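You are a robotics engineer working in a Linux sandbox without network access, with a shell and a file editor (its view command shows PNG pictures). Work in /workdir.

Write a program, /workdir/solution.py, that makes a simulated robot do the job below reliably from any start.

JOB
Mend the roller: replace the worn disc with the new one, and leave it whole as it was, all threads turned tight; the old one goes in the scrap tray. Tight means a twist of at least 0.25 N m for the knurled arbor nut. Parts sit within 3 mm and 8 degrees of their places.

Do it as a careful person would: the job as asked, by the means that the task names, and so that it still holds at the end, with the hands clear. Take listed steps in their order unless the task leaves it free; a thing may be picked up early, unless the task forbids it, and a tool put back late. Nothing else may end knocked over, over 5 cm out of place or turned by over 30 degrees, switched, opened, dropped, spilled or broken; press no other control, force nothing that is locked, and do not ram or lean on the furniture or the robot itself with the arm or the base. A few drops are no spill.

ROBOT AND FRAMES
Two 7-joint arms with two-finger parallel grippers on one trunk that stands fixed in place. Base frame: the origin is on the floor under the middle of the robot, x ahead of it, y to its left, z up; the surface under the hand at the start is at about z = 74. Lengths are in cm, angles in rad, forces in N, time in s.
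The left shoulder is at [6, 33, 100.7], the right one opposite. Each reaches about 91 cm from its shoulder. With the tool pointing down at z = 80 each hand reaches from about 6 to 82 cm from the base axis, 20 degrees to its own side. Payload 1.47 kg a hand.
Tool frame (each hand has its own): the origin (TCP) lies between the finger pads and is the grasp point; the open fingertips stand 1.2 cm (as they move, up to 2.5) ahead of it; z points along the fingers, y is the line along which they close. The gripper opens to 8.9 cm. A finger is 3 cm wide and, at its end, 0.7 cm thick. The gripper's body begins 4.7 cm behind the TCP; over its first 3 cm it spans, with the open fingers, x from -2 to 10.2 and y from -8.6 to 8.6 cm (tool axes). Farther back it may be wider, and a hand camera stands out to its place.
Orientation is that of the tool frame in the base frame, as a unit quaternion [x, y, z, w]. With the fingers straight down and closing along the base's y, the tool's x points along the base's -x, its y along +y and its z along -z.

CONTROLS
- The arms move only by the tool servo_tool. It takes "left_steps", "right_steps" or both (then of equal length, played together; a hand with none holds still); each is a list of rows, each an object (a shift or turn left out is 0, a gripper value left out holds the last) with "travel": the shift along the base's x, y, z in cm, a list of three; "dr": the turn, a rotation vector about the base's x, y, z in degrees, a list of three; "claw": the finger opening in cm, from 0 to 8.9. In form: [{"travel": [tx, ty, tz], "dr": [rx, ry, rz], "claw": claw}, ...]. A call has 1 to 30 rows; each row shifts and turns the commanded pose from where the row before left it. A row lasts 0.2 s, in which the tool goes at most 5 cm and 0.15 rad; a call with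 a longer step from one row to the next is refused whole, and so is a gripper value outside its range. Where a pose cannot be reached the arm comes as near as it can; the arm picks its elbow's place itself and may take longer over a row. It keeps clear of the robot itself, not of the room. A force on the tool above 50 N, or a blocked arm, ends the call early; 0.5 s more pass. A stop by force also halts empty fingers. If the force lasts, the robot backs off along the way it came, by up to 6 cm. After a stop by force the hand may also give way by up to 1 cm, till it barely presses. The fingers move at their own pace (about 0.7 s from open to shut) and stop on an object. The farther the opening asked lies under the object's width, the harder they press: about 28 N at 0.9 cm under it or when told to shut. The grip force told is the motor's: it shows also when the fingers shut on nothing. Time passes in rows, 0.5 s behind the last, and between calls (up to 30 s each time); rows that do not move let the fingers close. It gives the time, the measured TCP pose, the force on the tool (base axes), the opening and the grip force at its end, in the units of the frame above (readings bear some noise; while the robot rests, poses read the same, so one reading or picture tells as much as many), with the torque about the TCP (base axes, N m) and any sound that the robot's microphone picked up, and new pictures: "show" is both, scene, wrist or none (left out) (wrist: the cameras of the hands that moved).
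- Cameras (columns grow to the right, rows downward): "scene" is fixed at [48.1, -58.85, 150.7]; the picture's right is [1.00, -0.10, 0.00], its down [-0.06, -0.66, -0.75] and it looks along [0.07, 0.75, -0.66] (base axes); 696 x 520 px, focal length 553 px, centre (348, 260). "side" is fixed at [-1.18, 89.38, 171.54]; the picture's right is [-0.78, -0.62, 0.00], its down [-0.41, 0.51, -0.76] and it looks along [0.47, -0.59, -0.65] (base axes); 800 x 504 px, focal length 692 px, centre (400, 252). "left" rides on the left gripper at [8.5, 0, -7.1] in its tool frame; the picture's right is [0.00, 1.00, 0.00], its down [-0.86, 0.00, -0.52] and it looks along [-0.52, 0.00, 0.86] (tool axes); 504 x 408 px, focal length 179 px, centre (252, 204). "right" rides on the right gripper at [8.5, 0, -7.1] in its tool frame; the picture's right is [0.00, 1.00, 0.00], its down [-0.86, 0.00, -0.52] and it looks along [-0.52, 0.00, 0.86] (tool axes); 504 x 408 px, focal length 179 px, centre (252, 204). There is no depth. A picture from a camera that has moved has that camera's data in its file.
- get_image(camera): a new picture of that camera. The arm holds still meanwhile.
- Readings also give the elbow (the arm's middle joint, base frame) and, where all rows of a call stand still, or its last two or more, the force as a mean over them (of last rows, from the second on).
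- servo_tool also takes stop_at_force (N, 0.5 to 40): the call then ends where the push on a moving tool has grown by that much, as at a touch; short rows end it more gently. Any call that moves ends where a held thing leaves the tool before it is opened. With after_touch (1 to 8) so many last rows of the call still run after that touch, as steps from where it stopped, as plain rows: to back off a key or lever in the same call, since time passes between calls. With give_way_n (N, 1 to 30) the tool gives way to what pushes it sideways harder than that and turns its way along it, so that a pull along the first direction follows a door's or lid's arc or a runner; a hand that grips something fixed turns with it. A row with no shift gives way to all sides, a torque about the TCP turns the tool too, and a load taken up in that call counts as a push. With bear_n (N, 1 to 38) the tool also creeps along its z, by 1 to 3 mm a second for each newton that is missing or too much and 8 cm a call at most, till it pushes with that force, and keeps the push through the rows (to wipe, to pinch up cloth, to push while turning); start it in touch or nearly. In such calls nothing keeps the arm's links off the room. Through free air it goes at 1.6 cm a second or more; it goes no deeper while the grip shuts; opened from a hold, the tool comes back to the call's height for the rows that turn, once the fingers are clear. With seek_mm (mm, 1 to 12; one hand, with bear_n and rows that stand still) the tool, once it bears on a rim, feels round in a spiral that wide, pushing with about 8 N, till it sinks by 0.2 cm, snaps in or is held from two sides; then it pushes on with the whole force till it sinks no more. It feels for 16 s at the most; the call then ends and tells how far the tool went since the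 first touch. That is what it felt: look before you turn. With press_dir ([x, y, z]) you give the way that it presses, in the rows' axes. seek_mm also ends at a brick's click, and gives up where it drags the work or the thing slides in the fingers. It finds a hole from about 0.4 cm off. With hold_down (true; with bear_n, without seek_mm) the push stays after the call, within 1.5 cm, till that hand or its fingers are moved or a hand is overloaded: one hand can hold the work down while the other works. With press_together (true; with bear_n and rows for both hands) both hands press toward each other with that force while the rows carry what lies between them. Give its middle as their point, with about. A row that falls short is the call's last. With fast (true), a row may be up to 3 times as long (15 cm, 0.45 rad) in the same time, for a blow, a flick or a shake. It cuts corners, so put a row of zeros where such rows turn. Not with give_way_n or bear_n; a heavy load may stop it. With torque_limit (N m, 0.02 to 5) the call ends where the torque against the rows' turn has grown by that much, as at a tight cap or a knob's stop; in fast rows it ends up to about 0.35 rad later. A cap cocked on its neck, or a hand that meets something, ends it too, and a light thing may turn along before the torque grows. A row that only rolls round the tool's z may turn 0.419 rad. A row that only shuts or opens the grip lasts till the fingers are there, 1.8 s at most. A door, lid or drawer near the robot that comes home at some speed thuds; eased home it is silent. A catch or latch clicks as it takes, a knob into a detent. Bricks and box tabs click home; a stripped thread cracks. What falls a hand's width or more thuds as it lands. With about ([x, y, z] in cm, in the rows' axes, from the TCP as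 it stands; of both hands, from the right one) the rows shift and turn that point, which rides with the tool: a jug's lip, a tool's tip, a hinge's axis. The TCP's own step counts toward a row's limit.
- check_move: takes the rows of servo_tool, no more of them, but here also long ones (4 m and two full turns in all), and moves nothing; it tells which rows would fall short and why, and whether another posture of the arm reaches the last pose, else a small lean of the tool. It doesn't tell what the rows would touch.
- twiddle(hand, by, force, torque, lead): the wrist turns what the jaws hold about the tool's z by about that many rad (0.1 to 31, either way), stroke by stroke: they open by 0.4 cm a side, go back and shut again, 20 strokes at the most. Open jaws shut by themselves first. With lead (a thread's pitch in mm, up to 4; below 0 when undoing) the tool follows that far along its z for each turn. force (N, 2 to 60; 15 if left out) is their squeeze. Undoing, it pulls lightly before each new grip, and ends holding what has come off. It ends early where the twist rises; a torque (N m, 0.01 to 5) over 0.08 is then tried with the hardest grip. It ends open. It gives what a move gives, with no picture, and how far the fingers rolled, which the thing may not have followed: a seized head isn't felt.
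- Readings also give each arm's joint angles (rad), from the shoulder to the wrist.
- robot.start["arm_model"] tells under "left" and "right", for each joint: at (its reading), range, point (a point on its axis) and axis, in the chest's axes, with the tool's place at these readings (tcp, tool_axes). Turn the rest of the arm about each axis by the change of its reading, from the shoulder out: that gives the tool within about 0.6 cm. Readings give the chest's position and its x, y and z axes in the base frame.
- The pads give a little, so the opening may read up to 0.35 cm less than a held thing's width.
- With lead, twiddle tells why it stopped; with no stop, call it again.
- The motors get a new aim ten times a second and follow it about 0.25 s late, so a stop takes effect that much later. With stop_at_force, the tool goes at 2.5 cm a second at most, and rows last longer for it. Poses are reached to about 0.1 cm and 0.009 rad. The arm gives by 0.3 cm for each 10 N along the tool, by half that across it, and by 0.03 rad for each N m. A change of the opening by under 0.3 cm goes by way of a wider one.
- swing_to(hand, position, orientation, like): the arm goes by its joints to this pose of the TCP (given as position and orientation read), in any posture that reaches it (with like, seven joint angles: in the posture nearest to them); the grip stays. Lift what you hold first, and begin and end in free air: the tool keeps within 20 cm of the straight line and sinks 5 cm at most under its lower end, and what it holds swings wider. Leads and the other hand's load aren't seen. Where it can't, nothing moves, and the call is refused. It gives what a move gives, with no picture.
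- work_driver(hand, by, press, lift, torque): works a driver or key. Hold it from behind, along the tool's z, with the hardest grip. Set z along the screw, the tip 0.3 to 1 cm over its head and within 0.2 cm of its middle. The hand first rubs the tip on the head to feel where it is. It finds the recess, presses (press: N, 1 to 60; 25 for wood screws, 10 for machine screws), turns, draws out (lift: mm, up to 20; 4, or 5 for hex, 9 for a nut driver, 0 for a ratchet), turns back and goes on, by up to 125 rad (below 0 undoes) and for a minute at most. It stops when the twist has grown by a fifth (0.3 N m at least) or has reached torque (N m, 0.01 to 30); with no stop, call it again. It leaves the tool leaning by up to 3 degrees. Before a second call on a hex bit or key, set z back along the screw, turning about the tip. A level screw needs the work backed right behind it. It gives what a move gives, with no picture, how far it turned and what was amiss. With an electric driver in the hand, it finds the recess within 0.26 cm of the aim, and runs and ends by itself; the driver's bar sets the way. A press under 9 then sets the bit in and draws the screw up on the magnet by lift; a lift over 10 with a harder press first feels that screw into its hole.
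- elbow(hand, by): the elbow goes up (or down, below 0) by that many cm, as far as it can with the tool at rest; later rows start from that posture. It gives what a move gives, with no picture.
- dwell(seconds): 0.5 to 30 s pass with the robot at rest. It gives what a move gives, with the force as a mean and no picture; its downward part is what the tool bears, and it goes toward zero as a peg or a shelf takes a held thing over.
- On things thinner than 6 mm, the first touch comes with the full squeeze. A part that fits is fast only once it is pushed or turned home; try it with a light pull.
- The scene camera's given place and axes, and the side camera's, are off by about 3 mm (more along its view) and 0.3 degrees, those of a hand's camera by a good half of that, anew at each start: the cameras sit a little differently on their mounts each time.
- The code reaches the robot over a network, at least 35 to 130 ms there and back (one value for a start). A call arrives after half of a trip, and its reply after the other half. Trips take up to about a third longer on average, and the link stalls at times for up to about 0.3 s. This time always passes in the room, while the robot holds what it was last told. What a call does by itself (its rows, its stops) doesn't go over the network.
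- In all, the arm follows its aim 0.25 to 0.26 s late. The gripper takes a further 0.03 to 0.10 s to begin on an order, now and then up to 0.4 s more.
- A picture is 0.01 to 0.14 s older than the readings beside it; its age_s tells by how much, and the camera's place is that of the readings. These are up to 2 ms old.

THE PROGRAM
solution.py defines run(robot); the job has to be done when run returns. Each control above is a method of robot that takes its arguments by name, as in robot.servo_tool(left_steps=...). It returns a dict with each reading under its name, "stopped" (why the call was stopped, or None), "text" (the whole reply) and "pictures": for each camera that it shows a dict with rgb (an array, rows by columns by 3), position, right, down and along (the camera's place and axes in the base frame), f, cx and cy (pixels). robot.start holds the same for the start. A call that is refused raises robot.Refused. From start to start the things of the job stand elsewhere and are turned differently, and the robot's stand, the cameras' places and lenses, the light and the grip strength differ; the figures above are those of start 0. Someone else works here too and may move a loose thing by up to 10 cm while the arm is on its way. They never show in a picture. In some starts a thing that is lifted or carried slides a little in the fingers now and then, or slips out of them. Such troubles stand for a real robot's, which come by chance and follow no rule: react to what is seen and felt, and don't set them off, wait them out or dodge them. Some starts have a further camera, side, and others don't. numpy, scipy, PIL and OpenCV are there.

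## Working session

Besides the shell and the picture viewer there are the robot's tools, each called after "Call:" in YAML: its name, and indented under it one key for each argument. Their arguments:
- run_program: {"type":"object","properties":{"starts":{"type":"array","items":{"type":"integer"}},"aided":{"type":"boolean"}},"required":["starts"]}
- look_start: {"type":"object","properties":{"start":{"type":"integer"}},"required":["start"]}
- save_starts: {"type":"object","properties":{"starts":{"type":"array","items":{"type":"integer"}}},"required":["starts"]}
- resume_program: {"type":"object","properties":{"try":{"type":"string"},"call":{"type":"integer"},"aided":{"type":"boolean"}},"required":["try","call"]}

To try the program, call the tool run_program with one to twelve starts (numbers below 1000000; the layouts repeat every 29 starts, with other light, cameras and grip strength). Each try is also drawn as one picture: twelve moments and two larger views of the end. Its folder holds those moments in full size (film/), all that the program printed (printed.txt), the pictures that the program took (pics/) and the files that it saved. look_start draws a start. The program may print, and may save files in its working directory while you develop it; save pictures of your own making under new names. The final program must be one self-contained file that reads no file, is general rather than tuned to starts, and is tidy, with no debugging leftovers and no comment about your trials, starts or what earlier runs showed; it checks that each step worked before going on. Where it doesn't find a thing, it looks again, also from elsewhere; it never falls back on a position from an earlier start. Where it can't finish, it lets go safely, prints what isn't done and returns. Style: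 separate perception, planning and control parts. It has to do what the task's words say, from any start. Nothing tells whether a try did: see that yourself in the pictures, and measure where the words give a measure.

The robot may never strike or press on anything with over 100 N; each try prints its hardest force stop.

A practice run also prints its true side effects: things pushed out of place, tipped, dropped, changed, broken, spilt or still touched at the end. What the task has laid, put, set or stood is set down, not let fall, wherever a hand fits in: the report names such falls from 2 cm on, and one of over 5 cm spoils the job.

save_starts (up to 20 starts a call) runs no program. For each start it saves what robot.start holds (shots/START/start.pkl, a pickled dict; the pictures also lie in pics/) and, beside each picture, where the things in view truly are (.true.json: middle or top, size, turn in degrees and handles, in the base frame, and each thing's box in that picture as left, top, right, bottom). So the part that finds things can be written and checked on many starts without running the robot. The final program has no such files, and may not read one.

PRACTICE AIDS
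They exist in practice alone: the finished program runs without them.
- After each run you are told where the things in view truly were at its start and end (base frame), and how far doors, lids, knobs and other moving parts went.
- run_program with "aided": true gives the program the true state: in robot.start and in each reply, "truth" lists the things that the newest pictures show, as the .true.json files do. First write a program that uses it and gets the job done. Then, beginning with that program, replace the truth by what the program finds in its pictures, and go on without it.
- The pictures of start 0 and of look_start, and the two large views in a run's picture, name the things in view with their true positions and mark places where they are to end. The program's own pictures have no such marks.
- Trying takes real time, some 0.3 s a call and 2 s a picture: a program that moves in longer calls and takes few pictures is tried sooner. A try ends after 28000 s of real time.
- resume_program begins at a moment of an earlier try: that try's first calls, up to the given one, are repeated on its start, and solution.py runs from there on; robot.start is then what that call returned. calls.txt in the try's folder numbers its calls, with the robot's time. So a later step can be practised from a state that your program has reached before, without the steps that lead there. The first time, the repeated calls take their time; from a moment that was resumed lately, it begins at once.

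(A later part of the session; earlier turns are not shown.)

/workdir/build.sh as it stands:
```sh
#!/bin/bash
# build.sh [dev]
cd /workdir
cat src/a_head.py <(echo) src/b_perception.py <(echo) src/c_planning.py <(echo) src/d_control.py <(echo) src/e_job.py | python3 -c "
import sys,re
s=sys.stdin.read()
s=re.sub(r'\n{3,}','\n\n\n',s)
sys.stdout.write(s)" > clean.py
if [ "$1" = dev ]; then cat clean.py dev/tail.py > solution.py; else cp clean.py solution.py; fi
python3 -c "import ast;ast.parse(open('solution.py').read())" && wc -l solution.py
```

```bash
cd /workdir; cat src/e_job.py
```

```text
# --------------------------------------------------------------------------------- the job

TIGHT = 0.5             # N m, twice what is asked
SURE = 1.5              # the support at which a close sighting needs no second opinion
FEELER_GAP = 2.8        # the fingertips pass the hexagon and land on a part's face


class Job:
    def __init__(self, robot):
        self.rig = Rig(robot)
        self.arms = {side: Arm(self.rig, side) for side in SHOULDERS}
        self.layout = self.worker = None
        self.attempt = 0
        self.undone = ["the worn disc is not in the tray", "the new disc is not fitted"]

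    def run(self):
        views = self.persist(self.survey)
        self.persist(self.measure_arbor, views)
        spare, = self.layout.parts
        self.undone.append("the roller is not whole and tight")
        waiting, worn = self.take_apart()
        self.persist(self.scrap, worn)
        self.undone.pop(0)
        spare.seat = worn.seat
        worn.seat = None
        self.persist(self.put_on, spare)
        self.undone.pop(0)
        for part in reversed(waiting):
            self.persist(self.put_on, part)
        self.undone.pop(0)

    def persist(self, step, *arguments):
        """Runs a step, which goes on from wherever things are, again after each mishap."""
        for self.attempt in range(10):
            try:
                return step(*arguments)
            except Mishap as mishap:
                print(f"Trying again: {mishap}.")
        raise Failure(f"the step '{step.__name__.replace('_', ' ')}' failed again and again")

    def leave(self):
        """Sets down what a hand still holds and takes both hands clear."""
        for arm in self.arms.values():
            if arm.load:
                self.persist(self.unload, arm)
        for arm in self.arms.values():
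            self.persist(self.rest, arm)

    # Moving about

    def rise(self, arm):
        if self.layout and arm.pose.p[2] < self.layout.travel_height - 0.3:
            arm.move(within_reach(arm.side, arm.pose.at_height(self.layout.travel_height)))

    def rest(self, arm):
        if length(arm.pose.p - rest_pose(arm.side).p) > 2.0:
            self.rise(arm)
            arm.move(rest_pose(arm.side))

    def make_way(self, arm):
        for other in self.arms.values():
            if other is not arm:
                self.rest(other)

    def travel(self, arm, goal, opening=None):
        """Up, across over whatever stands in the way, and gently down to the goal."""
        self.make_way(arm)
        if arm.hindered:
            if arm.pose.p[2] < rest_pose(arm.side).p[2] - 5.0:
                self.rest(arm)
            arm.unwind(rest_pose(arm.side))
        course = self.layout.low_course(arm.side, arm.course(goal), arm.hull(opening))
        if course[0].p[2] > arm.pose.p[2] + 0.3:
            arm.move(course[0])
        arm.move_along(course[1:], opening)
        if goal.p[2] < course[-1].p[2] - 0.1:
            arm.lower_to(within_reach(arm.side, goal))

    def hover_over(self, arm, hand, opening=None):
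        self.travel(arm, hand.at_height(max(self.layout.bench + HOVER, hand.p[2] + 2.5)), opening)

    def go_to_arbor(self, z, opening):
        """Brings the empty working hand onto the arbor's axis, at this height."""
        arm, goal = self.worker, self.layout.arbor_hand(z)
        if length(arm.pose.p[:2] - goal.p[:2]) > 0.5:
            self.travel(arm, goal.at_height(self.layout.travel_height), opening)
        if z > arm.pose.p[2]:
            arm.rise(z - arm.pose.p[2])
        if abs(wrap(goal.turn - arm.pose.turn)) > 0.1:
            arm.move(goal.at_height(arm.pose.p[2]))
        if abs(arm.gap - opening) > 0.3:
            arm.set_fingers(opening)
        if length(arm.pose.p - goal.p) > 0.2:
            arm.lower_to(goal)

    # Finding things

    def survey(self):
        """Finds the roller, the new disc and the tray, with more views if need be; returns the views."""
        pictures = self.rig.robot.start["pictures"]
        views = self.rig.fixed_views(pictures) + [arm.view(pictures[side]) for side, arm in self.arms.items()]
        grid, vantages = BenchMap(BENCH_Z), survey_poses()
        while True:
            roller, tray = find_roller(grid, views), find_tray(grid, views)
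            spare = None if roller is None else find_spare(grid, views, roller)
            if spare is not None and tray is not None:
                break
            side, pose = next(vantages, (None, None))
            if side is None:
                raise Failure("the roller, the new disc and the tray are not all to be seen")
            for arm in self.arms.values():
                self.rest(arm)
            self.arms[side].move(pose)
            views += [self.arms[side].look()] + self.rig.fixed_views()
        spare = Part(DISC, Pose.level([*spare, BENCH_Z + DISC.height]), ON_BENCH)
        self.layout = Layout(np.array([*roller, BENCH_Z + ARBOR_HEIGHT]), tray, [spare])
        self.layout.map_bench(views)
        self.worker = self.arms[self.layout.nearest_side(roller)]
        return views

    def measure_arbor(self, views):
        """Feels the nut's height, then views the nut from all round to learn its place and the camera's."""
        arm, layout = self.worker, self.layout
        self.travel(arm, layout.arbor_hand(layout.travel_height, (0.0, 1.4, -1.4)[self.attempt % 3]), OPEN)
        seen = find_part(arm.look(), NUT, Pose.level(layout.arbor), 4.5, height_sd=0.6)
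        if seen is None:
            raise Mishap("the nut is not to be seen")
        layout.arbor = seen.pose.p
        top = self.feel_top(layout.arbor[2] + 0.5, 2.0)
        if top is None:
            raise Mishap("the nut is not to be felt")
        layout.arbor = np.append(layout.arbor[:2], top)
        self.go_to_arbor(top + 3.0, OPEN)
        around = []
        for pose in layout.calibration_poses(self.attempt):
            arm.move(pose)
            around.append(arm.look())
        found = calibrate(around, layout.arbor)
        if found is None:
            raise Mishap("the views of the nut do not agree")
        arm.eye, layout.arbor = found
        layout.note_axis(Pose.level(layout.arbor))
        layout.map_bench(views + around)

    def feel_top(self, expected, beyond):
        """The height of the uppermost face on the arbor, by touch; None if it is lower than `beyond` allows."""
        arm, reach = self.worker, finger_reach(FEELER_GAP)
        start = max(expected + reach + 0.8, min(arm.pose.p[2], self.layout.travel_height))
        if length(arm.pose.p[:2] - self.layout.arbor[:2]) > 0.5:
            start = self.layout.travel_height
        self.go_to_arbor(start, FEELER_GAP)
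        if not arm.feel_down(self.layout.arbor_hand(expected + reach), beyond):
            return None
        top = arm.pose.p[2] - reach
        arm.rise(0.6)
        return top

    def sight(self, view, part, reach):
        """Looks for a part that lies flat on the bench or in the tray, and notes its pose; tells whether it is seen."""
        layout = self.layout
        for floor in (layout.bench, layout.tray.p[2]):
            plane = Pose.level([*part.place, floor + part.kind.height])
            seen = find_part(view, part.kind, plane, reach, allowed=layout.grid.test(layout.unclaimed(part)))
            if seen and (floor > layout.bench) == layout.over_tray(seen.pose.p[:2]):
                part.pose, part.where = seen.pose, ON_BENCH
                return True
        return False

    def search(self, part):
        """Finds a lost part again, on the arbor by touch or elsewhere by sight."""
        if not (self.felt_on_arbor(part) or self.seen_fallen(part)):
            raise Failure(f"the {part.kind.name} is nowhere to be seen")

    def seen_fallen(self, part):
        """Looks round from above, and closely at what may be the part; the longer it takes, the less must show."""
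        inspected, best = [], Sighting(part.pose, -np.inf)
        for count, (side, vantage) in enumerate(self.layout.vantages(part)):
            with suppress(Mishap):
                leads = self.look_round(self.arms[side], vantage, part)
                while leads and best.support < SURE and len(inspected) < 3 + 2 * count:
                    xy = leads.pop(0)
                    if all(length(xy - other) > 2.0 for other in inspected):
                        inspected.append(xy)
                        best = max([best] + self.inspect(part, xy), key=lambda seen: seen.support)
                        if best.support > 0.0:
                            leads.insert(0, part.kind.middle(best.pose)[:2])
            if best.support > max(SURE - 0.4 * count, 0.6):
                break
        if best.support > 0.0:
            self.layout.note_fallen(part, best.pose)
        return best.support > 0.0

    def look_round(self, arm, vantage, part):
        layout = self.layout
        self.travel(arm, vantage, OPEN)
        possible = layout.unclaimed(part) & (layout.open_map > 0.5)
        return layout.leads(part, spot_fallen(layout.grid, arm.look(), part.kind, possible, layout.nooks))

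    def inspect(self, part, xy):
        """Sightings of the part in close views of this place from three sides."""
        layout, views = self.layout, []
        arm = self.arms[layout.side_for(xy)]
        for pose in layout.close_poses(arm.side, xy, part.kind):
            self.travel(arm, pose, OPEN)
            views.append(arm.look())
        allowed = layout.grid.test(layout.unclaimed(part))
        found = find_fallen(views, part.kind, np.append(xy, layout.bench), 3.0, allowed)
        return [Sighting(seen.pose, layout.credence(part, seen)) for seen in found]

    def felt_on_arbor(self, part):
        self.rise(self.worker)
        top = None if part.seat is None else self.feel_top(part.seat, 0.55)
        if top is not None:
            part.pose, part.where = Pose.level([*self.layout.arbor[:2], top]), ON_ARBOR
        return top is not None

    # Taking apart

    def take_apart(self):
        """Clears the arbor down to the worn disc; returns the parts that wait on the bench, and that disc."""
        waiting, top = [], self.layout.arbor[2]
        for kind in (NUT, FLANGE, DISC, SPACER, DISC):
            part = Part(kind, Pose.level([*self.layout.arbor[:2], top]), ON_ARBOR, seat=top)
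            self.layout.parts.append(part)
            if kind is DISC and self.persist(self.is_worn, part):
                part.kind = WORN
                return waiting, part
            self.persist(self.set_aside, part)
            waiting.append(part)
            top -= kind.height
        raise Failure("no worn disc is within reach of the fingers")

    def is_worn(self, part):
        self.go_to_arbor(part.seat + 4.5, part.kind.opening)
        return has_red_hub(self.worker.look(), part.pose)

    def set_aside(self, part):
        self.lay_out(part)
        if part.where == ON_ARBOR:
            self.take_off(part)
            self.lay_out(part)

    def grip_on_arbor(self, part):
        height = grip_height(part.kind, part.pose.p[2])
        self.go_to_arbor(height, part.kind.opening)
        self.worker.settle(self.layout.arbor_hand(height))
        self.worker.take_upright(part)

    def take_off(self, part):
        """Draws the uppermost part off the arbor, and learns from it how the arbor stands."""
        arm, layout, kind = self.worker, self.layout, part.kind
        if kind is NUT:
            self.unscrew(part)
        else:
            self.grip_on_arbor(part)
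        gripped, nominal = arm.pose, arm.grip
        if not arm.slide(layout.arbor[2] + 0.4 + kind.height - (gripped @ nominal).p[2]):
            arm.slide(gripped.p[2] - arm.pose.p[2])
            arm.release(LOST)
            raise Mishap(f"the {kind.name} sticks on the arbor")
        view = arm.look()
        firm = find_part(view, kind, view.tool @ nominal, 0.6, coloured=False)
        if firm and length(firm.pose.p - (view.tool @ nominal).p) < 0.2:
            arm.grip = view.tool.inverse() @ firm.pose
        held = find_held(view, kind, arm.grip)
        if held is None:
            return
        if kind.hexagonal and part.is_seated and (view.tool @ held).tilt < 0.05:
            layout.hexagon_turns.append((gripped @ held).turn)
            if length(held.p - nominal.p) < 0.2:
                layout.note_axis(gripped @ held)
        arm.grip = held

    def unscrew(self, nut):
        """Turns the nut out till a light pull lifts it; ends holding it."""
        arm = self.worker
        for _ in range(5):
            thread_left = nut.seat + THREAD_START - nut.pose.p[2]
            if thread_left < 0.2:
                self.grip_on_arbor(nut)
                if arm.approach(arm.pose.shifted(0.6 * UP), step=0.1, guard=8.0):
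                    return
                arm.release(ON_ARBOR)
            self.go_to_arbor(grip_height(NUT, nut.pose.p[2] + 0.1), NUT.opening)
            grip = arm.pose.inverse() @ nut.pose
            arm.twiddle(max(thread_left, 0.0) + 0.25, torque=1.5)
            if arm.gap < 2 * NUT.radius + 0.3:
                nut.pose = arm.pose @ grip
                arm.take_upright(nut)
                return
            self.feel_nut(nut)
        raise Failure("the nut does not come off")

    def feel_nut(self, nut):
        tips = self.worker.pose.p[2] - finger_reach(2 * NUT.radius)
        top = self.feel_top(tips + NUT.grip_depth, 1.3)
        if top is None:
            nut.where = LOST
            raise Mishap("the nut is not on the stud")
        nut.pose = nut.pose.at_height(top)

    # On the bench

    def lay_out(self, part):
        """Goes on till a part that is off the arbor lies upright on the bench, with room to take it."""
        for _ in range(15):
            if part.where == LOST:
                self.search(part)
            elif part.where == ASKEW:
                self.regrasp(part)
            elif part.where == IN_HAND:
                self.unload(next(arm for arm in self.arms.values() if arm.load is part))
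            else:
                return
        raise Mishap(f"the {part.kind.name} does not come to lie upright")

    def regrasp(self, part):
        """Takes up a part that lies askew or in a tight place so that it can be righted, or else nudges it."""
        layout = self.layout
        arms = sorted(self.arms.values(), key=lambda arm: arm.side != layout.side_for(part.place))
        for planner, arm in product((layout.regrasps, layout.nudges), arms):
            self.make_way(arm)
            plan = arm.first_feasible(planner(arm.side, part, self.attempt)[:30])
            if plan:
                try:
                    self.hover_over(arm, plan.path[0], plan.opening)
                finally:
                    part.where = LOST
                arm.follow(plan.path)
                if plan.grip:
                    arm.take(part, plan.grip)
                arm.approach(arm.pose.shifted(-2.5 * arm.pose.R[:, 2]), guard=10.0)
                return
        part.where = LOST
        part.missed.append(part.place)
        raise Mishap(f"no hand gets at the {part.kind.name}")

    def pick(self, arm, part):
        """Takes a part from the bench, and looks at it again at each stage of the way down."""
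        kind = part.kind
        _, plan = self.layout.upright_grasp(arm.side, part, self.attempt)
        hand, = plan.path
        self.hover_over(arm, hand, plan.opening)
        for above, tolerance in ((kind.grip_depth + 1.0, 2.0), (0.0, 0.8), (None, 0.5)):
            expected, view, part.where = part.pose.p, arm.look(), LOST
            if not (self.sight(view, part, 2.5) or self.sight(view, part, 13.0)):
                raise Mishap(f"the {kind.name} is not where it was")
            if length(part.pose.p - expected) > tolerance:
                raise Mishap(f"the {kind.name} has been moved")
            hand = Pose(hand.R, np.append(part.place, grip_height(kind, part.pose.p[2])))
            if above is not None:
                part.where = LOST
                arm.lower_to(hand.shifted(above * UP))
        arm.settle(hand)
        arm.take_upright(part)
        view = arm.look()
        seen = find_part(view, kind, Pose.level(part.pose.p), 1.0, coloured=False)
        if seen:
            arm.grip = view.tool.inverse() @ seen.pose

    def put_down(self, arm, spot):
        """Sets the held part on a level floor, and lets go only once that bears it."""
        part, layout = arm.load, self.layout
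        plans = layout.set_downs(arm.side, part, arm.grip, spot)
        touch, *withdrawal = (arm.first_feasible(plans[:8]) or plans[0]).path
        leeway = 2.0 if withdrawal else 0.9
        self.hover_over(arm, touch)
        if not arm.feel_down(touch, leeway):
            raise Mishap(f"nothing bears the {part.kind.name}")
        if arm.pose.p[2] > touch.p[2] + leeway:
            layout.blocked.append(spot[:2])
            raise Mishap(f"something is in the way under the {part.kind.name}")
        arm.release(LOST)
        if part.pose.tilt < 0.1:
            part.pose, part.where = Pose.level([*part.place, spot[2] + part.kind.height], part.pose.turn), ON_BENCH
        arm.follow(withdrawal)
        arm.rise(part.kind.grip_depth + 0.7)

    def unload(self, arm, taker=None):
        """Sets the held part down nearby, where the arm that is to take it next reaches it too."""
        sides = (arm.side, (taker or self.worker).side)
        self.put_down(arm, self.layout.free_spot(sides, arm.load, arm.pose.p[:2]))

    def fetch(self, arm, part):
        """Brings a loose part into this hand, by way of the other hand and the bench if need be."""
        other, = [other for other in self.arms.values() if other is not arm]
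        if part.where == ON_BENCH and not self.layout.reaches(arm.side, part.place):
            if not self.layout.reaches(other.side, part.place):
                part.where = LOST
                raise Mishap(f"the {part.kind.name} lies out of reach")
            self.pick(other, part)
        if other.load is part:
            self.unload(other, arm)
        if arm.load is not part:
            self.pick(arm, part)

    def look_at_tray(self, arm):
        view = replace(arm.look(), load_radius=arm.load.kind.extent + 0.4 if arm.load else 0.0)
        grid = self.layout.grid
        tray = find_tray(grid, [view]) or find_tray(grid, [view] + self.rig.fixed_views())
        if tray is None:
            raise Mishap("the tray is not to be seen")
        self.layout.tray = tray
        return view

    def scrap(self, worn):
        layout = self.layout
        if worn.where == LOST:
            self.search(worn)
        if worn.where == ASKEW and layout.in_tray(worn):
            return
        self.lay_out(worn)
        if worn.where == ON_ARBOR:
            self.take_off(worn)
        arm = self.worker
        if layout.tray_spot(arm.side) is None:
            arm = self.arms[layout.nearest_side(layout.tray.p)]
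        self.fetch(arm, worn)
        for height in (HOVER + 7.0, HOVER):
            over, = layout.set_downs(arm.side, worn, arm.grip, layout.tray.p)[0].path
            self.travel(arm, over.at_height(layout.bench + height))
            self.look_at_tray(arm)
        spot = layout.tray_spot(arm.side)
        if spot is None:
            raise Mishap("the tray is out of this hand's reach")
        self.put_down(arm, spot)
        arm.move(within_reach(arm.side, arm.pose.at_height(layout.bench + HOVER + 3.0)), OPEN)
        if not self.sight(self.look_at_tray(arm), worn, 4.0):
            self.search(worn)
        if not layout.in_tray(worn):
            raise Mishap("the worn disc is not seen in the tray")

    # Putting together

    def put_on(self, part):
        """Fits a part; one that is found on the arbor after a mishap is drawn off and fitted anew."""
        self.lay_out(part)
        if part.where == ON_ARBOR:
            self.take_off(part)
        else:
            self.fetch(self.worker, part)
        self.thread_on(part)
        if not part.is_seated:
            raise Mishap(f"the {part.kind.name} is not down on its seat")
        if part.kind is NUT:
            self.tighten(part)

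    def thread_on(self, part):
        """Leads the held part over the stud and down the arbor, lets go, and feels how high it stands."""
        arm, layout, kind = self.worker, self.layout, part.kind
        rest = part.seat + (0.0 if kind.hexagonal else THREAD_START)
        over_stud = layout.arbor[2] + kind.height + 0.5
        self.travel(arm, layout.threading_hand(kind, arm.grip, over_stud + 2.0, 0.0))
        for twist, shift in ((0.0, 0.0), (0.0, 0.0), (0.035, 0.0), (-0.035, 0.0), (0.0, 0.15), (0.0, -0.15)):
            self.check_grip(arm)
            if self.enter(part, rest, twist, shift):
                break
            arm.slide(over_stud - arm.load_pose.p[2])
        else:
            raise Mishap(f"the {kind.name} does not go onto the arbor")
        arm.approach(arm.pose.shifted((rest - 0.5 - arm.load_pose.p[2]) * UP), step=0.1, guard=6.0)
        arm.release(LOST)
        top = self.feel_top(max(part.pose.p[2], rest), max(part.pose.p[2] - rest, 0.0) + 0.55)
        if top is None:
            raise Mishap(f"the {kind.name} is not felt on the arbor")
        part.pose, part.where = Pose.level([*layout.arbor[:2], top]), ON_ARBOR

    @staticmethod
    def check_grip(arm):
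        held = find_held(arm.look(), arm.load.kind, arm.grip)
        if held is None or (arm.pose @ held).tilt > 0.2 or held.p[2] > finger_reach(arm.gap) - 0.3:
            raise Mishap(f"the {arm.load.kind.name} does not sit well in the fingers")
        arm.grip = held

    def enter(self, part, rest, twist, shift):
        """Lowers the held part onto the arbor to just over the height `rest`; tells whether it got there."""
        arm, layout, kind = self.worker, self.layout, part.kind
        mouth = layout.arbor[2] + kind.height - (STUD_LENGTH if kind.hexagonal else 0.0)

        def hand(top):
            return layout.threading_hand(kind, arm.grip, top, twist) @ Pose.level([shift, 0.0, 0.0])

        if not arm.approach(hand(mouth + 1.0), step=0.3, guard=4.0):
            return False
        if not arm.approach(hand(mouth + 0.2), step=0.1, guard=4.0):
            return False
        if arm.slide(max(mouth - 1.2, rest + 0.2) - arm.load_pose.p[2], step=0.08):
            arm.slide(min(rest + 0.4 - arm.load_pose.p[2], 0.0))
        return arm.load_pose.p[2] < rest + 0.55

    def tighten(self, nut):
        arm = self.worker
        for _ in range(4):
            self.go_to_arbor(grip_height(NUT, nut.pose.p[2] + 0.25), NUT.opening)
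            tight = arm.twiddle(nut.seat - 0.35 - nut.pose.p[2], torque=TIGHT)
            self.feel_nut(nut)
            if tight and nut.pose.p[2] < nut.seat + 0.15:
                return
            if tight:
                self.take_off(nut)
                raise Mishap("the nut bound before it was down")
        raise Failure("the nut does not get tight")


def run(robot):
    job = Job(robot)
    try:
        job.run()
    except Failure as failure:
        print(f"Stopped: {failure}. Not done: {'; '.join(job.undone)}.")
    try:
        job.leave()
    except Failure as failure:
        print(f"The hands could not be cleared: {failure}.")
    if not job.undone:
        print("The roller is mended and tight, and the worn disc is in the tray.")
```

```bash
cd /workdir; head -60 runs/024_start7/log.txt | cut -c1-220; cat dev/t_lean.py; cat dev/mkresume.py
```

```text
#1 t674 l dwell g- -> p[37.88, -4.47, 83.73] h-47.5 lean[25.7, -31.5] F[-0.3, 0.7, 1.1] gap5.40 q7 -0.6  
>> scrap worn disc
>> search worn disc
#2 t677 l 6r [0.0, 0.0, 15.23] g- -> p[38.0, -4.47, 99.17] h-47.5 lean[25.7, -31.5] F[-0.5, -0.6, -0.4] gap5.40 q7 0.5  
>> feel_top 86.76 0.55
#3 t680 l 10r [18.46, 12.52, -0.21] claw 2.8 g- -> p[56.47, 8.0, 98.86] h-26.3 lean[-0.3, 0.2] F[-0.9, -0.2, 0.8] gap2.78 q7 -0.2  
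#4 t681 l 1r [0.0, 0.0, 0.1] g10.0 -> p[56.39, 8.07, 99.0] h-26.3 lean[-0.2, 0.1] F[-0.8, -0.5, 0.5] gap2.78 q7 -0.2  
#5 t685 l 19r [0.07, -0.02, -9.11] g4.0 -> p[56.4, 8.04, 89.87] h-26.3 lean[0.1, -0.0] F[0.5, -0.2, -0.7] gap2.78 q7 -0.2  
#6 t688 l 12r [0.06, 0.01, -1.13] g4.0 -> p[56.4, 8.05, 88.71] h-26.3 lean[0.1, 0.1] F[0.0, 0.4, 0.9] gap2.78 q7 -0.3  
     top None
>> look_round left  worn disc
#7 t690 l 4r [0.0, 0.0, 9.29] g- -> p[56.35, 8.11, 98.12] h-26.3 lean[0.2, -0.1] F[-0.7, 0.3, -0.7] gap2.78 q7 -0.2  
#8 t693 l 12r [-18.85, -12.91, 0.84] claw 8.9 g- -> p[37.53, -4.91, 98.84] h35.6 lean[-0.0, 0.1] F[-0.5, -0.1, 0.4] gap8.87 q7 1.4  
#9 t694 l dwell g- -> p[37.52, -4.91, 98.84] h35.6 lean[-0.0, 0.1] F[-0.3, -0.6, 0.2] gap8.87 q7 1.4  
#10 image left
     leads [[46.6, 0.9], [46.8, 0.8]]  TRUE [46.6, 0.7, 76.8] yaw 15 tilt 8
>> inspect worn disc [46.62, 0.85]
#11 t726 l 6r [8.04, 3.5, -11.38] claw 8.9 g- -> p[45.43, -1.33, 87.52] h65.1 lean[-0.4, -0.1] F[-0.3, 0.5, 0.2] gap8.87 q7 1.6  
#12 t727 l dwell g- -> p[45.44, -1.33, 87.52] h65.1 lean[-0.3, -0.2] F[0.0, -0.5, -0.7] gap8.87 q7 1.6  
#13 image left
#14 t731 l 20r [-0.78, 3.73, 0.04] claw 8.9 g- -> p[44.93, 2.3, 87.5] h-38.3 lean[-0.1, 0.0] F[-0.2, -0.6, -0.1] gap8.87 q7 -0.1  
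#15 t732 l dwell g- -> p[44.89, 2.34, 87.51] h-38.6 lean[-0.1, 0.0] F[-0.5, -0.1, 0.0] gap8.87 q7 -0.1  
#16 image left
#17 t734 l 2r [0.0, 0.0, 0.81] g- -> p[44.88, 2.38, 88.38] h-38.6 lean[-0.1, 0.0] F[0.5, -0.5, 0.4] gap8.87 q7 -0.1  
#18 t738 l 20r [3.7, 0.03, -0.42] claw 8.9 g- -> p[48.51, 2.4, 87.97] h-141.5 lean[-0.2, -0.1] F[-0.3, -0.2, -0.1] gap8.87 q7 -2.0  
#19 t739 l 2r [0.07, 0.01, -0.51] g5.0 -> p[48.62, 2.44, 87.43] h-141.5 lean[-0.3, 0.0] F[-0.3, 0.0, 1.0] gap8.87 q7 -2.0  
#20 t740 l dwell g- -> p[48.59, 2.42, 87.46] h-141.5 lean[-0.2, -0.1] F[0.6, -0.3, 0.9] gap8.87 q7 -2.0  
#21 image left
     seen [([46.62, 0.76, 75.8], 8, np.float64(4.43)), ([46.63, 0.76, 75.81], 8, np.float64(4.42)), ([46.63, 0.76, 75.8], 8, np.float64(4.41))]  TRUE [46.6, 0.7, 75.7] tilt 8
     found askew [46.62, 0.76, 75.78] 8  TRUE [46.6, 0.7, 75.7] tilt 8
>> regrasp worn disc
#22 check every row is in reach
#23 t748 l 2r [0.0, 0.0, 0.53] g- -> p[48.66, 2.39, 88.0] h-141.5 lean[-0.2, -0.1] F[-0.2, 0.5, 0.5] gap8.87 q7 -2.0  
#24 t753 l 23r [-3.81, -1.25, -4.08] claw 6.0 g- -> p[44.81, 1.18, 83.84] h-21.5 lean[8.1, 0.2] F[0.3, -0.3, 0.2] gap6.00 q7 0.2  
#25 t754 l 2r [0.04, -0.04, -0.52] g5.0 -> p[44.81, 1.19, 83.4] h-21.5 lean[8.0, 0.3] F[-0.4, 0.4, -0.8] gap6.00 q7 0.2  
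#26 t759 l 18r [0.04, -0.05, -2.58] g6.0 -> p[44.81, 1.15, 80.83] h-21.6 lean[8.7, 0.3] F[0.0, 0.1, -0.2] gap6.00 q7 0.2  
#27 t763 l 17r [0.4, -0.0, -2.48] g6.0 -> p[45.11, 1.21, 78.24] h-22.1 lean[8.5, -0.1] F[-0.3, 0.4, 0.1] gap6.00 q7 0.1  
#28 t764 l 1r [0.0, 0.0, 0.0] claw 2.6 g- -> p[45.09, 1.21, 78.23] h-22.1 lean[8.5, -0.1] F[-0.3, -0.2, 0.2] gap3.97 q7 0.1  
#29 t766 l 6r [-0.37, 0.01, 2.47] g10.0 -> p[44.67, 1.1, 80.75] h-22.1 lean[8.4, 0.0] F[-0.5, 0.1, -3.1] gap3.97 q7 0.2  
     grip [([1.1, 0.0, 2.75], [0.0, 0.0])]
>> put_down left [37.5, -6.0, 73.96]
#30 check every row is in reach
#31 t768 l 5r [0.0, 0.0, 9.4] g- -> p[44.78, 1.13, 90.2] h-22.1 lean[8.4, -0.1] F[0.1, 0.2, -2.4] gap3.97 q7 0.3  
#32 t770 l 7r [-7.97, -6.27, -7.24] g- -> p[36.86, -5.23, 82.82] h-50.7 lean[0.1, -0.0] F[-0.6, -0.7, -2.2] gap3.97 q7 -0.2  
#33 t772 l 9r [-0.05, 0.09, -4.41] g4.0 -> p[36.83, -4.94, 78.53] h-51.2 lean[-0.1, 0.0] F[0.1, 0.1, -1.8] gap3.97 q7 -0.2  
#34 t775 l 17r [-0.02, -0.2, -1.62] g4.0 -> p[36.76, -5.16, 77.82] h-51.2 lean[0.1, -0.0] F[-0.2, 0.2, -1.9] gap3.97 q7 -0.2 STOP stopped in row 10 (left hand): the force on the tool changed by as much as  
#35 t776 l 1r [0.0, 0.0, 0.0] claw 5.4 g- -> p[36.85, -5.07, 77.83] h-51.2 lean[0.1, -0.0] F[-0.2, 0.5, -0.1] gap5.38 q7 -0.2  
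#36 t777 l 4r [0.0, 0.0, 1.5] g10.0 -> p[36.74, -5.07, 79.31] h-51.2 lean[0.2, -0.1] F[-0.1, 0.7, -0.8] gap5.38 q7 -0.2  
>> pick right worn disc
#37 t779 l 7r [0.0, 0.0, 19.65] g- -> p[36.75, -5.08, 99.1] h-51.2 lean[0.2, 0.4] F[0.5, 0.1, -0.3] gap5.38 q7 -0.0  
#38 t783 l 16r [-6.75, 43.08, 12.9] g- -> p[29.92, 37.99, 111.97] h11.8 lean[0.0, -0.1] F[0.3, 0.1, -0.2] gap5.38 q7 0.6  
#39 t786 r 15r [7.44, 31.9, -29.05] claw 6.0 g- -> p[37.51, -5.95, 82.84] h40.4 lean[-0.2, 0.2] F[0.4, 0.4, -0.5] gap6.02 q7 0.0  
#40 t788 r dwell g- -> p[37.53, -5.98, 82.88] h40.4 lean[-0.1, 0.2] F[-0.5, 0.6, 0.0] gap6.02 q7 0.0  
#41 image right
     find worn disc r2.5 () {} -> [37.44, -5.97, 76.16] turn -14.9 tilt [-0.3, -0.2] sup 0.88  TRUE [37.5, -6.1, 76.2] yaw -14 tilt 0
#42 t790 r 7r [-0.08, 0.01, -3.27] g5.0 -> p[37.35, -6.08, 79.64] h40.7 lean[0.1, 0.0] F[-0.1, -0.8, 0.3] gap6.02 q7 0.1  
#43 t791 r dwell g- -> p[37.35, -6.08, 79.66] h40.7 lean[0.1, 0.0] F[-0.9, 0.8, 0.2] gap6.02 q7 0.1  
#44 image right
     find worn disc r2.5 () {} -> [37.52, -5.88, 76.16] turn -14.2 tilt [-0.4, -0.2] sup 0.78  TRUE [37.5, -6.1, 76.2] yaw -14 tilt 0
#45 t793 r 4r [0.18, 0.2, -1.85] g5.0 -> p[37.53, -5.69, 77.86] h40.7 lean[0.0, -0.1] F[-0.8, -0.1, -0.6] gap6.02 q7 0.1  
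import sys,time; sys.path[:0]=['.','dev']
from clean import *
d=lambda a:int(round(np.degrees(a)))
def mk(stack,A=(51.5,23,92.95)):
    L=Layout(np.array(A),Pose.level([A[0]-5,A[1]-23,74.35]),[])
    L.grid=BenchMap(L.bench); L.open_map=np.full(L.grid.xy.shape[:2],20.); L.plate=Pose.level([*A[:2],L.bench+1.5],0.)
    return L
for seat in (89.95,86.75):
  for tilt,dist in ((114,6.75),(72,7.4),(90,7.0),(128,7.5),(50,8.3)):
    for az in (215,180,270,90,45,0):
        L=mk(seat); out=toward(np.radians(az))
        R=spin(np.radians(tilt)*np.cross(UP,out)) if tilt<=90 else spin(-np.radians(tilt)*np.cross(UP,out))
        p=Part(DISC,DISC.stood(R,np.append(L.arbor[:2]+dist*out[:2],L.bench)),ASKEW,seat); L.parts.append(p)
        r=L.ranked('left',list(direct_grasps(DISC,p.pose)),p)
        best=max(r,key=lambda e:e[0]); ok=[e for e in r if e[0]>-0.2]
        f=lambda e:'room %.1f lean %d off %d pinch %d'%(e[0],180-d(e[1].path[0].tilt),d(wrap(e[1].path[0].turn-bearing('left',e[1].path[0].p))),is_pinch(e[1].grip))
        print(seat,tilt,az,len(r),len(ok),'roomiest',f(best),'| first',ok and f(ok[0]))
        if not ok:
            t0=time.time(); n=L.nudges('left',p,0); print('      nudges',len(n),n and ((n[0].path[0].p-L.arbor).round(1),(n[0].path[-1].p-L.arbor).round(1),d(n[0].path[0].turn),round(n[0].cost,1)),round(time.time()-t0,1))
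"""mkresume.py RUN 'script' : solution.py that rebuilds the job's state of a logged run and runs the script"""
import sys,glob,re,pickle,base64,zlib,numpy as np
sys.path[:0]=['.','dev']
from pm import load
from t_reg import view
import clean as S
run,call,script=sys.argv[1],int(sys.argv[2]),sys.argv[3]
class R:
    class Refused(Exception): pass
s=int(run.split('start')[1]); r=R(); r.start=pickle.load(open(f'shots/{s}/start.pkl','rb'))
j=S.Job(r); views=j.survey(); L=j.layout
log=open(run+'/log.txt').read(); log=log[:log.index('\n#%d '%call)]
m=re.findall(r'     arbor (\[.*?\]) (\[.*?\]\]|\[\]) (\[.*?\]) eye',log)[-1]
L.arbor=np.array(eval(m[0])); fs=sorted(glob.glob(run+'/p???.pkl'))
L.map_bench(views+[view(S,load(f[:-4])) for f in fs[1:7]])
eyes={k:(a.eye.R,a.eye.p) for k,a in j.arms.items()}
for f in fs:
    d=load(f[:-4])
    if int(f[-7:-4])<=call and 'eye' in d: eyes[d['cam']]=d['eye']
st=dict(eyes=eyes,bal=j.rig.balances,arbor=L.arbor,axis=eval(m[1]),hexa=np.radians(eval(m[2])).tolist(),plate=(L.plate.R,L.plate.p),tray=(L.tray.R,L.tray.p),
        open=L.open_map.astype(np.float16),sense={k:a.wrist_sense for k,a in j.arms.items()},post={k:a.first_posture for k,a in j.arms.items()},worker=j.worker.side)
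blob=base64.b85encode(zlib.compress(pickle.dumps(st))).decode()
open('solution.py','w').write(open('clean.py').read()+open('dev/tail.py').read()+'''
import base64,zlib
def _run(robot):
    st=_pk.loads(zlib.decompress(base64.b85decode(%r)))
    job=Job.__new__(Job); _S['job']=job; rig=job.rig=Rig.__new__(Rig); rig.robot,rig.readings,rig.balances=robot,robot.start,st['bal']
    job.arms={}; job.attempt=0; job.undone=[]
    for k in SHOULDERS:
        a=job.arms[k]=Arm.__new__(Arm); a.rig,a.side,a.wrist_sense,a.eye,a.first_posture,a.load,a.grip,a.hindered=rig,k,st['sense'][k],Pose(*st['eyes'][k]),st['post'][k],None,None,False
    rig.do('dwell',seconds=0.5); job.worker=job.arms[st['worker']]
    L=job.layout=Layout(st['arbor'],Pose(*st['tray']),[],Pose(*st['plate']),None,st['open'].astype(float),[],[np.array(a) for a in st['axis']],st['hexa']); L.grid=BenchMap(L.bench)
    T=L.arbor[2]
    def P(kind,x,y,seat=None,where=ON_BENCH):
        p=Part(kind,Pose.level([x,y,L.bench+kind.height]),where,None if seat is None else T-seat); L.parts.append(p); return p
    try:
'''%blob+''.join('        '+l+'\n' for l in script.split(';;'))+'''    except Failure as f: print('FAIL',f)
    job.leave()
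''')
```

```bash
cd /workdir; ./build.sh; python3 dev/lint.py; cat dev/tail.py | head -120; cat dev/sum.py
```

```text
1968 solution.py
unused globals ['run']
unused members []
unknown members ['CELL']


# ---- dev hooks
import pickle as _pk, builtins as _b, traceback as _tb, time as _time
_LOG=open('log.txt','a')
def _log(*a):
    _b.print(*a,file=_LOG); _LOG.flush()
def print(*a):
    _b.print(*a); _log('PRINT',*a)
_np=lambda v,n=2:np.round(np.asarray(v,float),n).tolist()
_S={'n':0,'pic':0,'truth':[],'job':None}
class _Proxy:
    def __init__(s,r): s.r=r; s.start=r.start; s.Refused=r.Refused
    def __getattr__(s,name):
        f=getattr(s.r,name)
        def call(**k):
            _S['n']+=1
            try: r=f(**k)
            except Exception as e:
                _log('#%d'%_S['n'],name,'EXC',repr(e)[:300]); raise
            if name=='check_move':
                _log('#%d'%_S['n'],'check',r['text'][:260].replace('\n',' ')); return r
            if 'truth' in r: _S['truth']=r['truth']
            if name=='get_image':
                _S['pic']=_S['n']
                j=_S['job']; cam=k['camera']; p=dict(r['pictures'][cam])
                p['rgb']=cv2.imencode('.png',np.asarray(p['rgb']))[1]
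                d={'picture':p,'cam':cam,'truth':r.get('truth'),'balance':j.rig.balances[cam]}
                if cam in j.arms:
                    a=j.arms[cam]; d.update(tool=(a.pose.R,a.pose.p),eye=(a.eye.R,a.eye.p),gap=a.gap,load=a.load and a.load.kind.name)
                _pk.dump(d,open('p%03d.pkl'%_S['n'],'wb'))
                _log('#%d'%_S['n'],'image',cam)
                return r
            if name=='dwell': h=_S.get('h','left')
            else: h=k.get('hand') or ('left' if 'left_steps' in k else 'right'); _S['h']=h
            rows=k.get(h+'_steps',[])
            what=name if not rows else '%dr %s%s'%(len(rows),_np(np.sum([q.get('travel',[0,0,0]) for q in rows],0)),' claw %.1f'%rows[0]['claw'] if 'claw' in rows[0] else '')
            if name=='twiddle': what+=' %.1f'%k['by']
            R=Rotation.from_quat(r[h+'_orientation']).as_matrix()
            ex=[x for x in r['text'].split('\n') if x and not x.startswith(('t:','left_','right_','chest','left joints allow','right joints allow','stopped in','stopped:','truth'))]
            _log('#%d t%.0f %s %s g%s -> p%s h%.1f lean%s F%s gap%.2f q7 %.1f %s %s'%(_S['n'],r['t'],h[0],what,k.get('stop_at_force','-'),r[h+'_position'],np.degrees(np.arctan2(R[1,0],R[0,0])),_np(np.degrees(R[:2,2]),1),r[h+'_force'],r[h+'_finger_gap'],r[h+'_joint angles'][6],('STOP '+r['stopped'][:75]) if r['stopped'] else '',' | '.join(ex)[:200]))
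            return r
        return call
_NAMES={'nut':'knurled arbor nut','flange':'roller flange'}
def _true(kind,p):
    o=[t for t in (_S['truth'] or []) if t['name']==_NAMES.get(kind.name,kind.name) and 'centre' in t]
    if not o: return ''
    t=min(o,key=lambda t:length(np.array(t['centre'])+[0,0,kind.height/2]-p))
    return ' TRUE %s yaw %.0f tilt %s'%(_np(np.array(t['centre'])+[0,0,kind.height/2]),np.degrees(wrap(np.radians(t['yaw']+90),SIXTH)),t['tilt'])
def _truec(kind,xy):
    o=[t for t in (_S['truth'] or []) if t['name']==_NAMES.get(kind.name,kind.name) and 'centre' in t]
    if not o: return ''
    t=min(o,key=lambda t:length(np.array(t['centre'][:2])-xy))
    return ' TRUE %s tilt %s'%(t['centre'],t['tilt'])
def _pose(q): return '%s turn %.1f tilt %s'%(_np(q.p),np.degrees(wrap(q.turn,SIXTH)),_np(np.degrees(q.R[:2,2]),1))
_fp=find_part
def find_part(view,kind,plane,reach,*a,**k):
    s=_fp(view,kind,plane,reach,*a,**k)
    _log('     find',kind.name,'r%.1f'%reach,a,{q:v for q,v in k.items() if q!='allowed'},'->',(_pose(s.pose)+' sup %.2f'%s.support) if s else 'NONE',_true(kind,(s.pose if s else plane).p))
    return s
_fh=find_held
def find_held(view,kind,grip):
    g=_fh(view,kind,grip)
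    _log('     held',_np(grip.p),'->',g and (_np(g.p),_pose(view.tool@g)))
    return g
_ft=find_tray
def find_tray(grid,views):
    t=_ft(grid,views); _log('     tray',len(views),t and (_np(t.p),round(np.degrees(t.turn))),[(q['top'],q['yaw']%90) for q in (_S['truth'] or []) if q['name']=='scrap']); return t
def _wrap(cls,name):
    f=getattr(cls,name)
    def g(self,*a,**k):
        _log('>>',name,*[getattr(getattr(x,'kind',None),'name',None) or getattr(x,'side',None) or (_np(x) if isinstance(x,(float,np.ndarray)) else '') for x in a])
        r=f(self,*a,**k)
        if name=='look_round': _log('     leads',_np(r,1),_true(a[2].kind,a[2].pose.p))
        if name=='inspect': _log('     seen',[(_np(a[0].kind.middle(q.pose)),round(np.degrees(q.pose.tilt)),round(q.support,2)) for q in sorted(r,key=lambda q:-q.support)[:3]],_truec(a[0].kind,a[1]))
        if name=='search': _log('     found',a[0].where,_np(a[0].kind.middle(a[0].pose)),round(np.degrees(a[0].pose.tilt)),_truec(a[0].kind,a[0].place))
        if name=='regrasp': _log('     grip',[(_np(q.load.kind.middle(q.grip)),_np(np.degrees(levelling(q.grip)),0)) for q in self.arms.values() if q.load])
        if name=='measure_arbor': _log('     plate',round(np.degrees(self.layout.plate.turn),1))
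        if name=='feel_top': _log('     top',r and round(r,2))
        if name in('take_off','measure_arbor','survey'): _log('     arbor',_np(self.layout.arbor,3),_np(self.layout.axis_places,3),_np(np.degrees(wrap(np.array(self.layout.hexagon_turns),SIXTH)),1),'eye',_np(self.worker.eye.p,3))
        return r
    g.__name__=name
    setattr(cls,name,g)
for _n in 'survey measure_arbor feel_top search take_off unscrew pick put_down scrap put_on thread_on tighten leave regrasp look_round inspect'.split(): _wrap(Job,_n)
_init=Job.__init__
def _i(self,robot): _S['job']=self; _init(self,robot)
Job.__init__=_i
_run=run
def run(robot):
    t0=_time.time(); _S['truth']=robot.start.get('truth')
    try: _run(_Proxy(robot))
    except Exception:
        _log(_tb.format_exc()); raise
    finally: _log('real s',round(_time.time()-t0))
import sys,glob,re
for d in sorted(glob.glob('runs/%s_start*'%sys.argv[1]),key=lambda d:int(d.split('start')[1])):
    if len(sys.argv)>2 and d.split('start')[1] not in sys.argv[2:]: continue
    print('==',d)
    for i,l in enumerate(open(d+'/log.txt')):
        l=l.rstrip().replace('np.float64','')
        if re.search(r'## |PRINT|^     (found|grip|seen)|EXC|Traceback|Error|real s',l): print(i+1,l[:200])
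```

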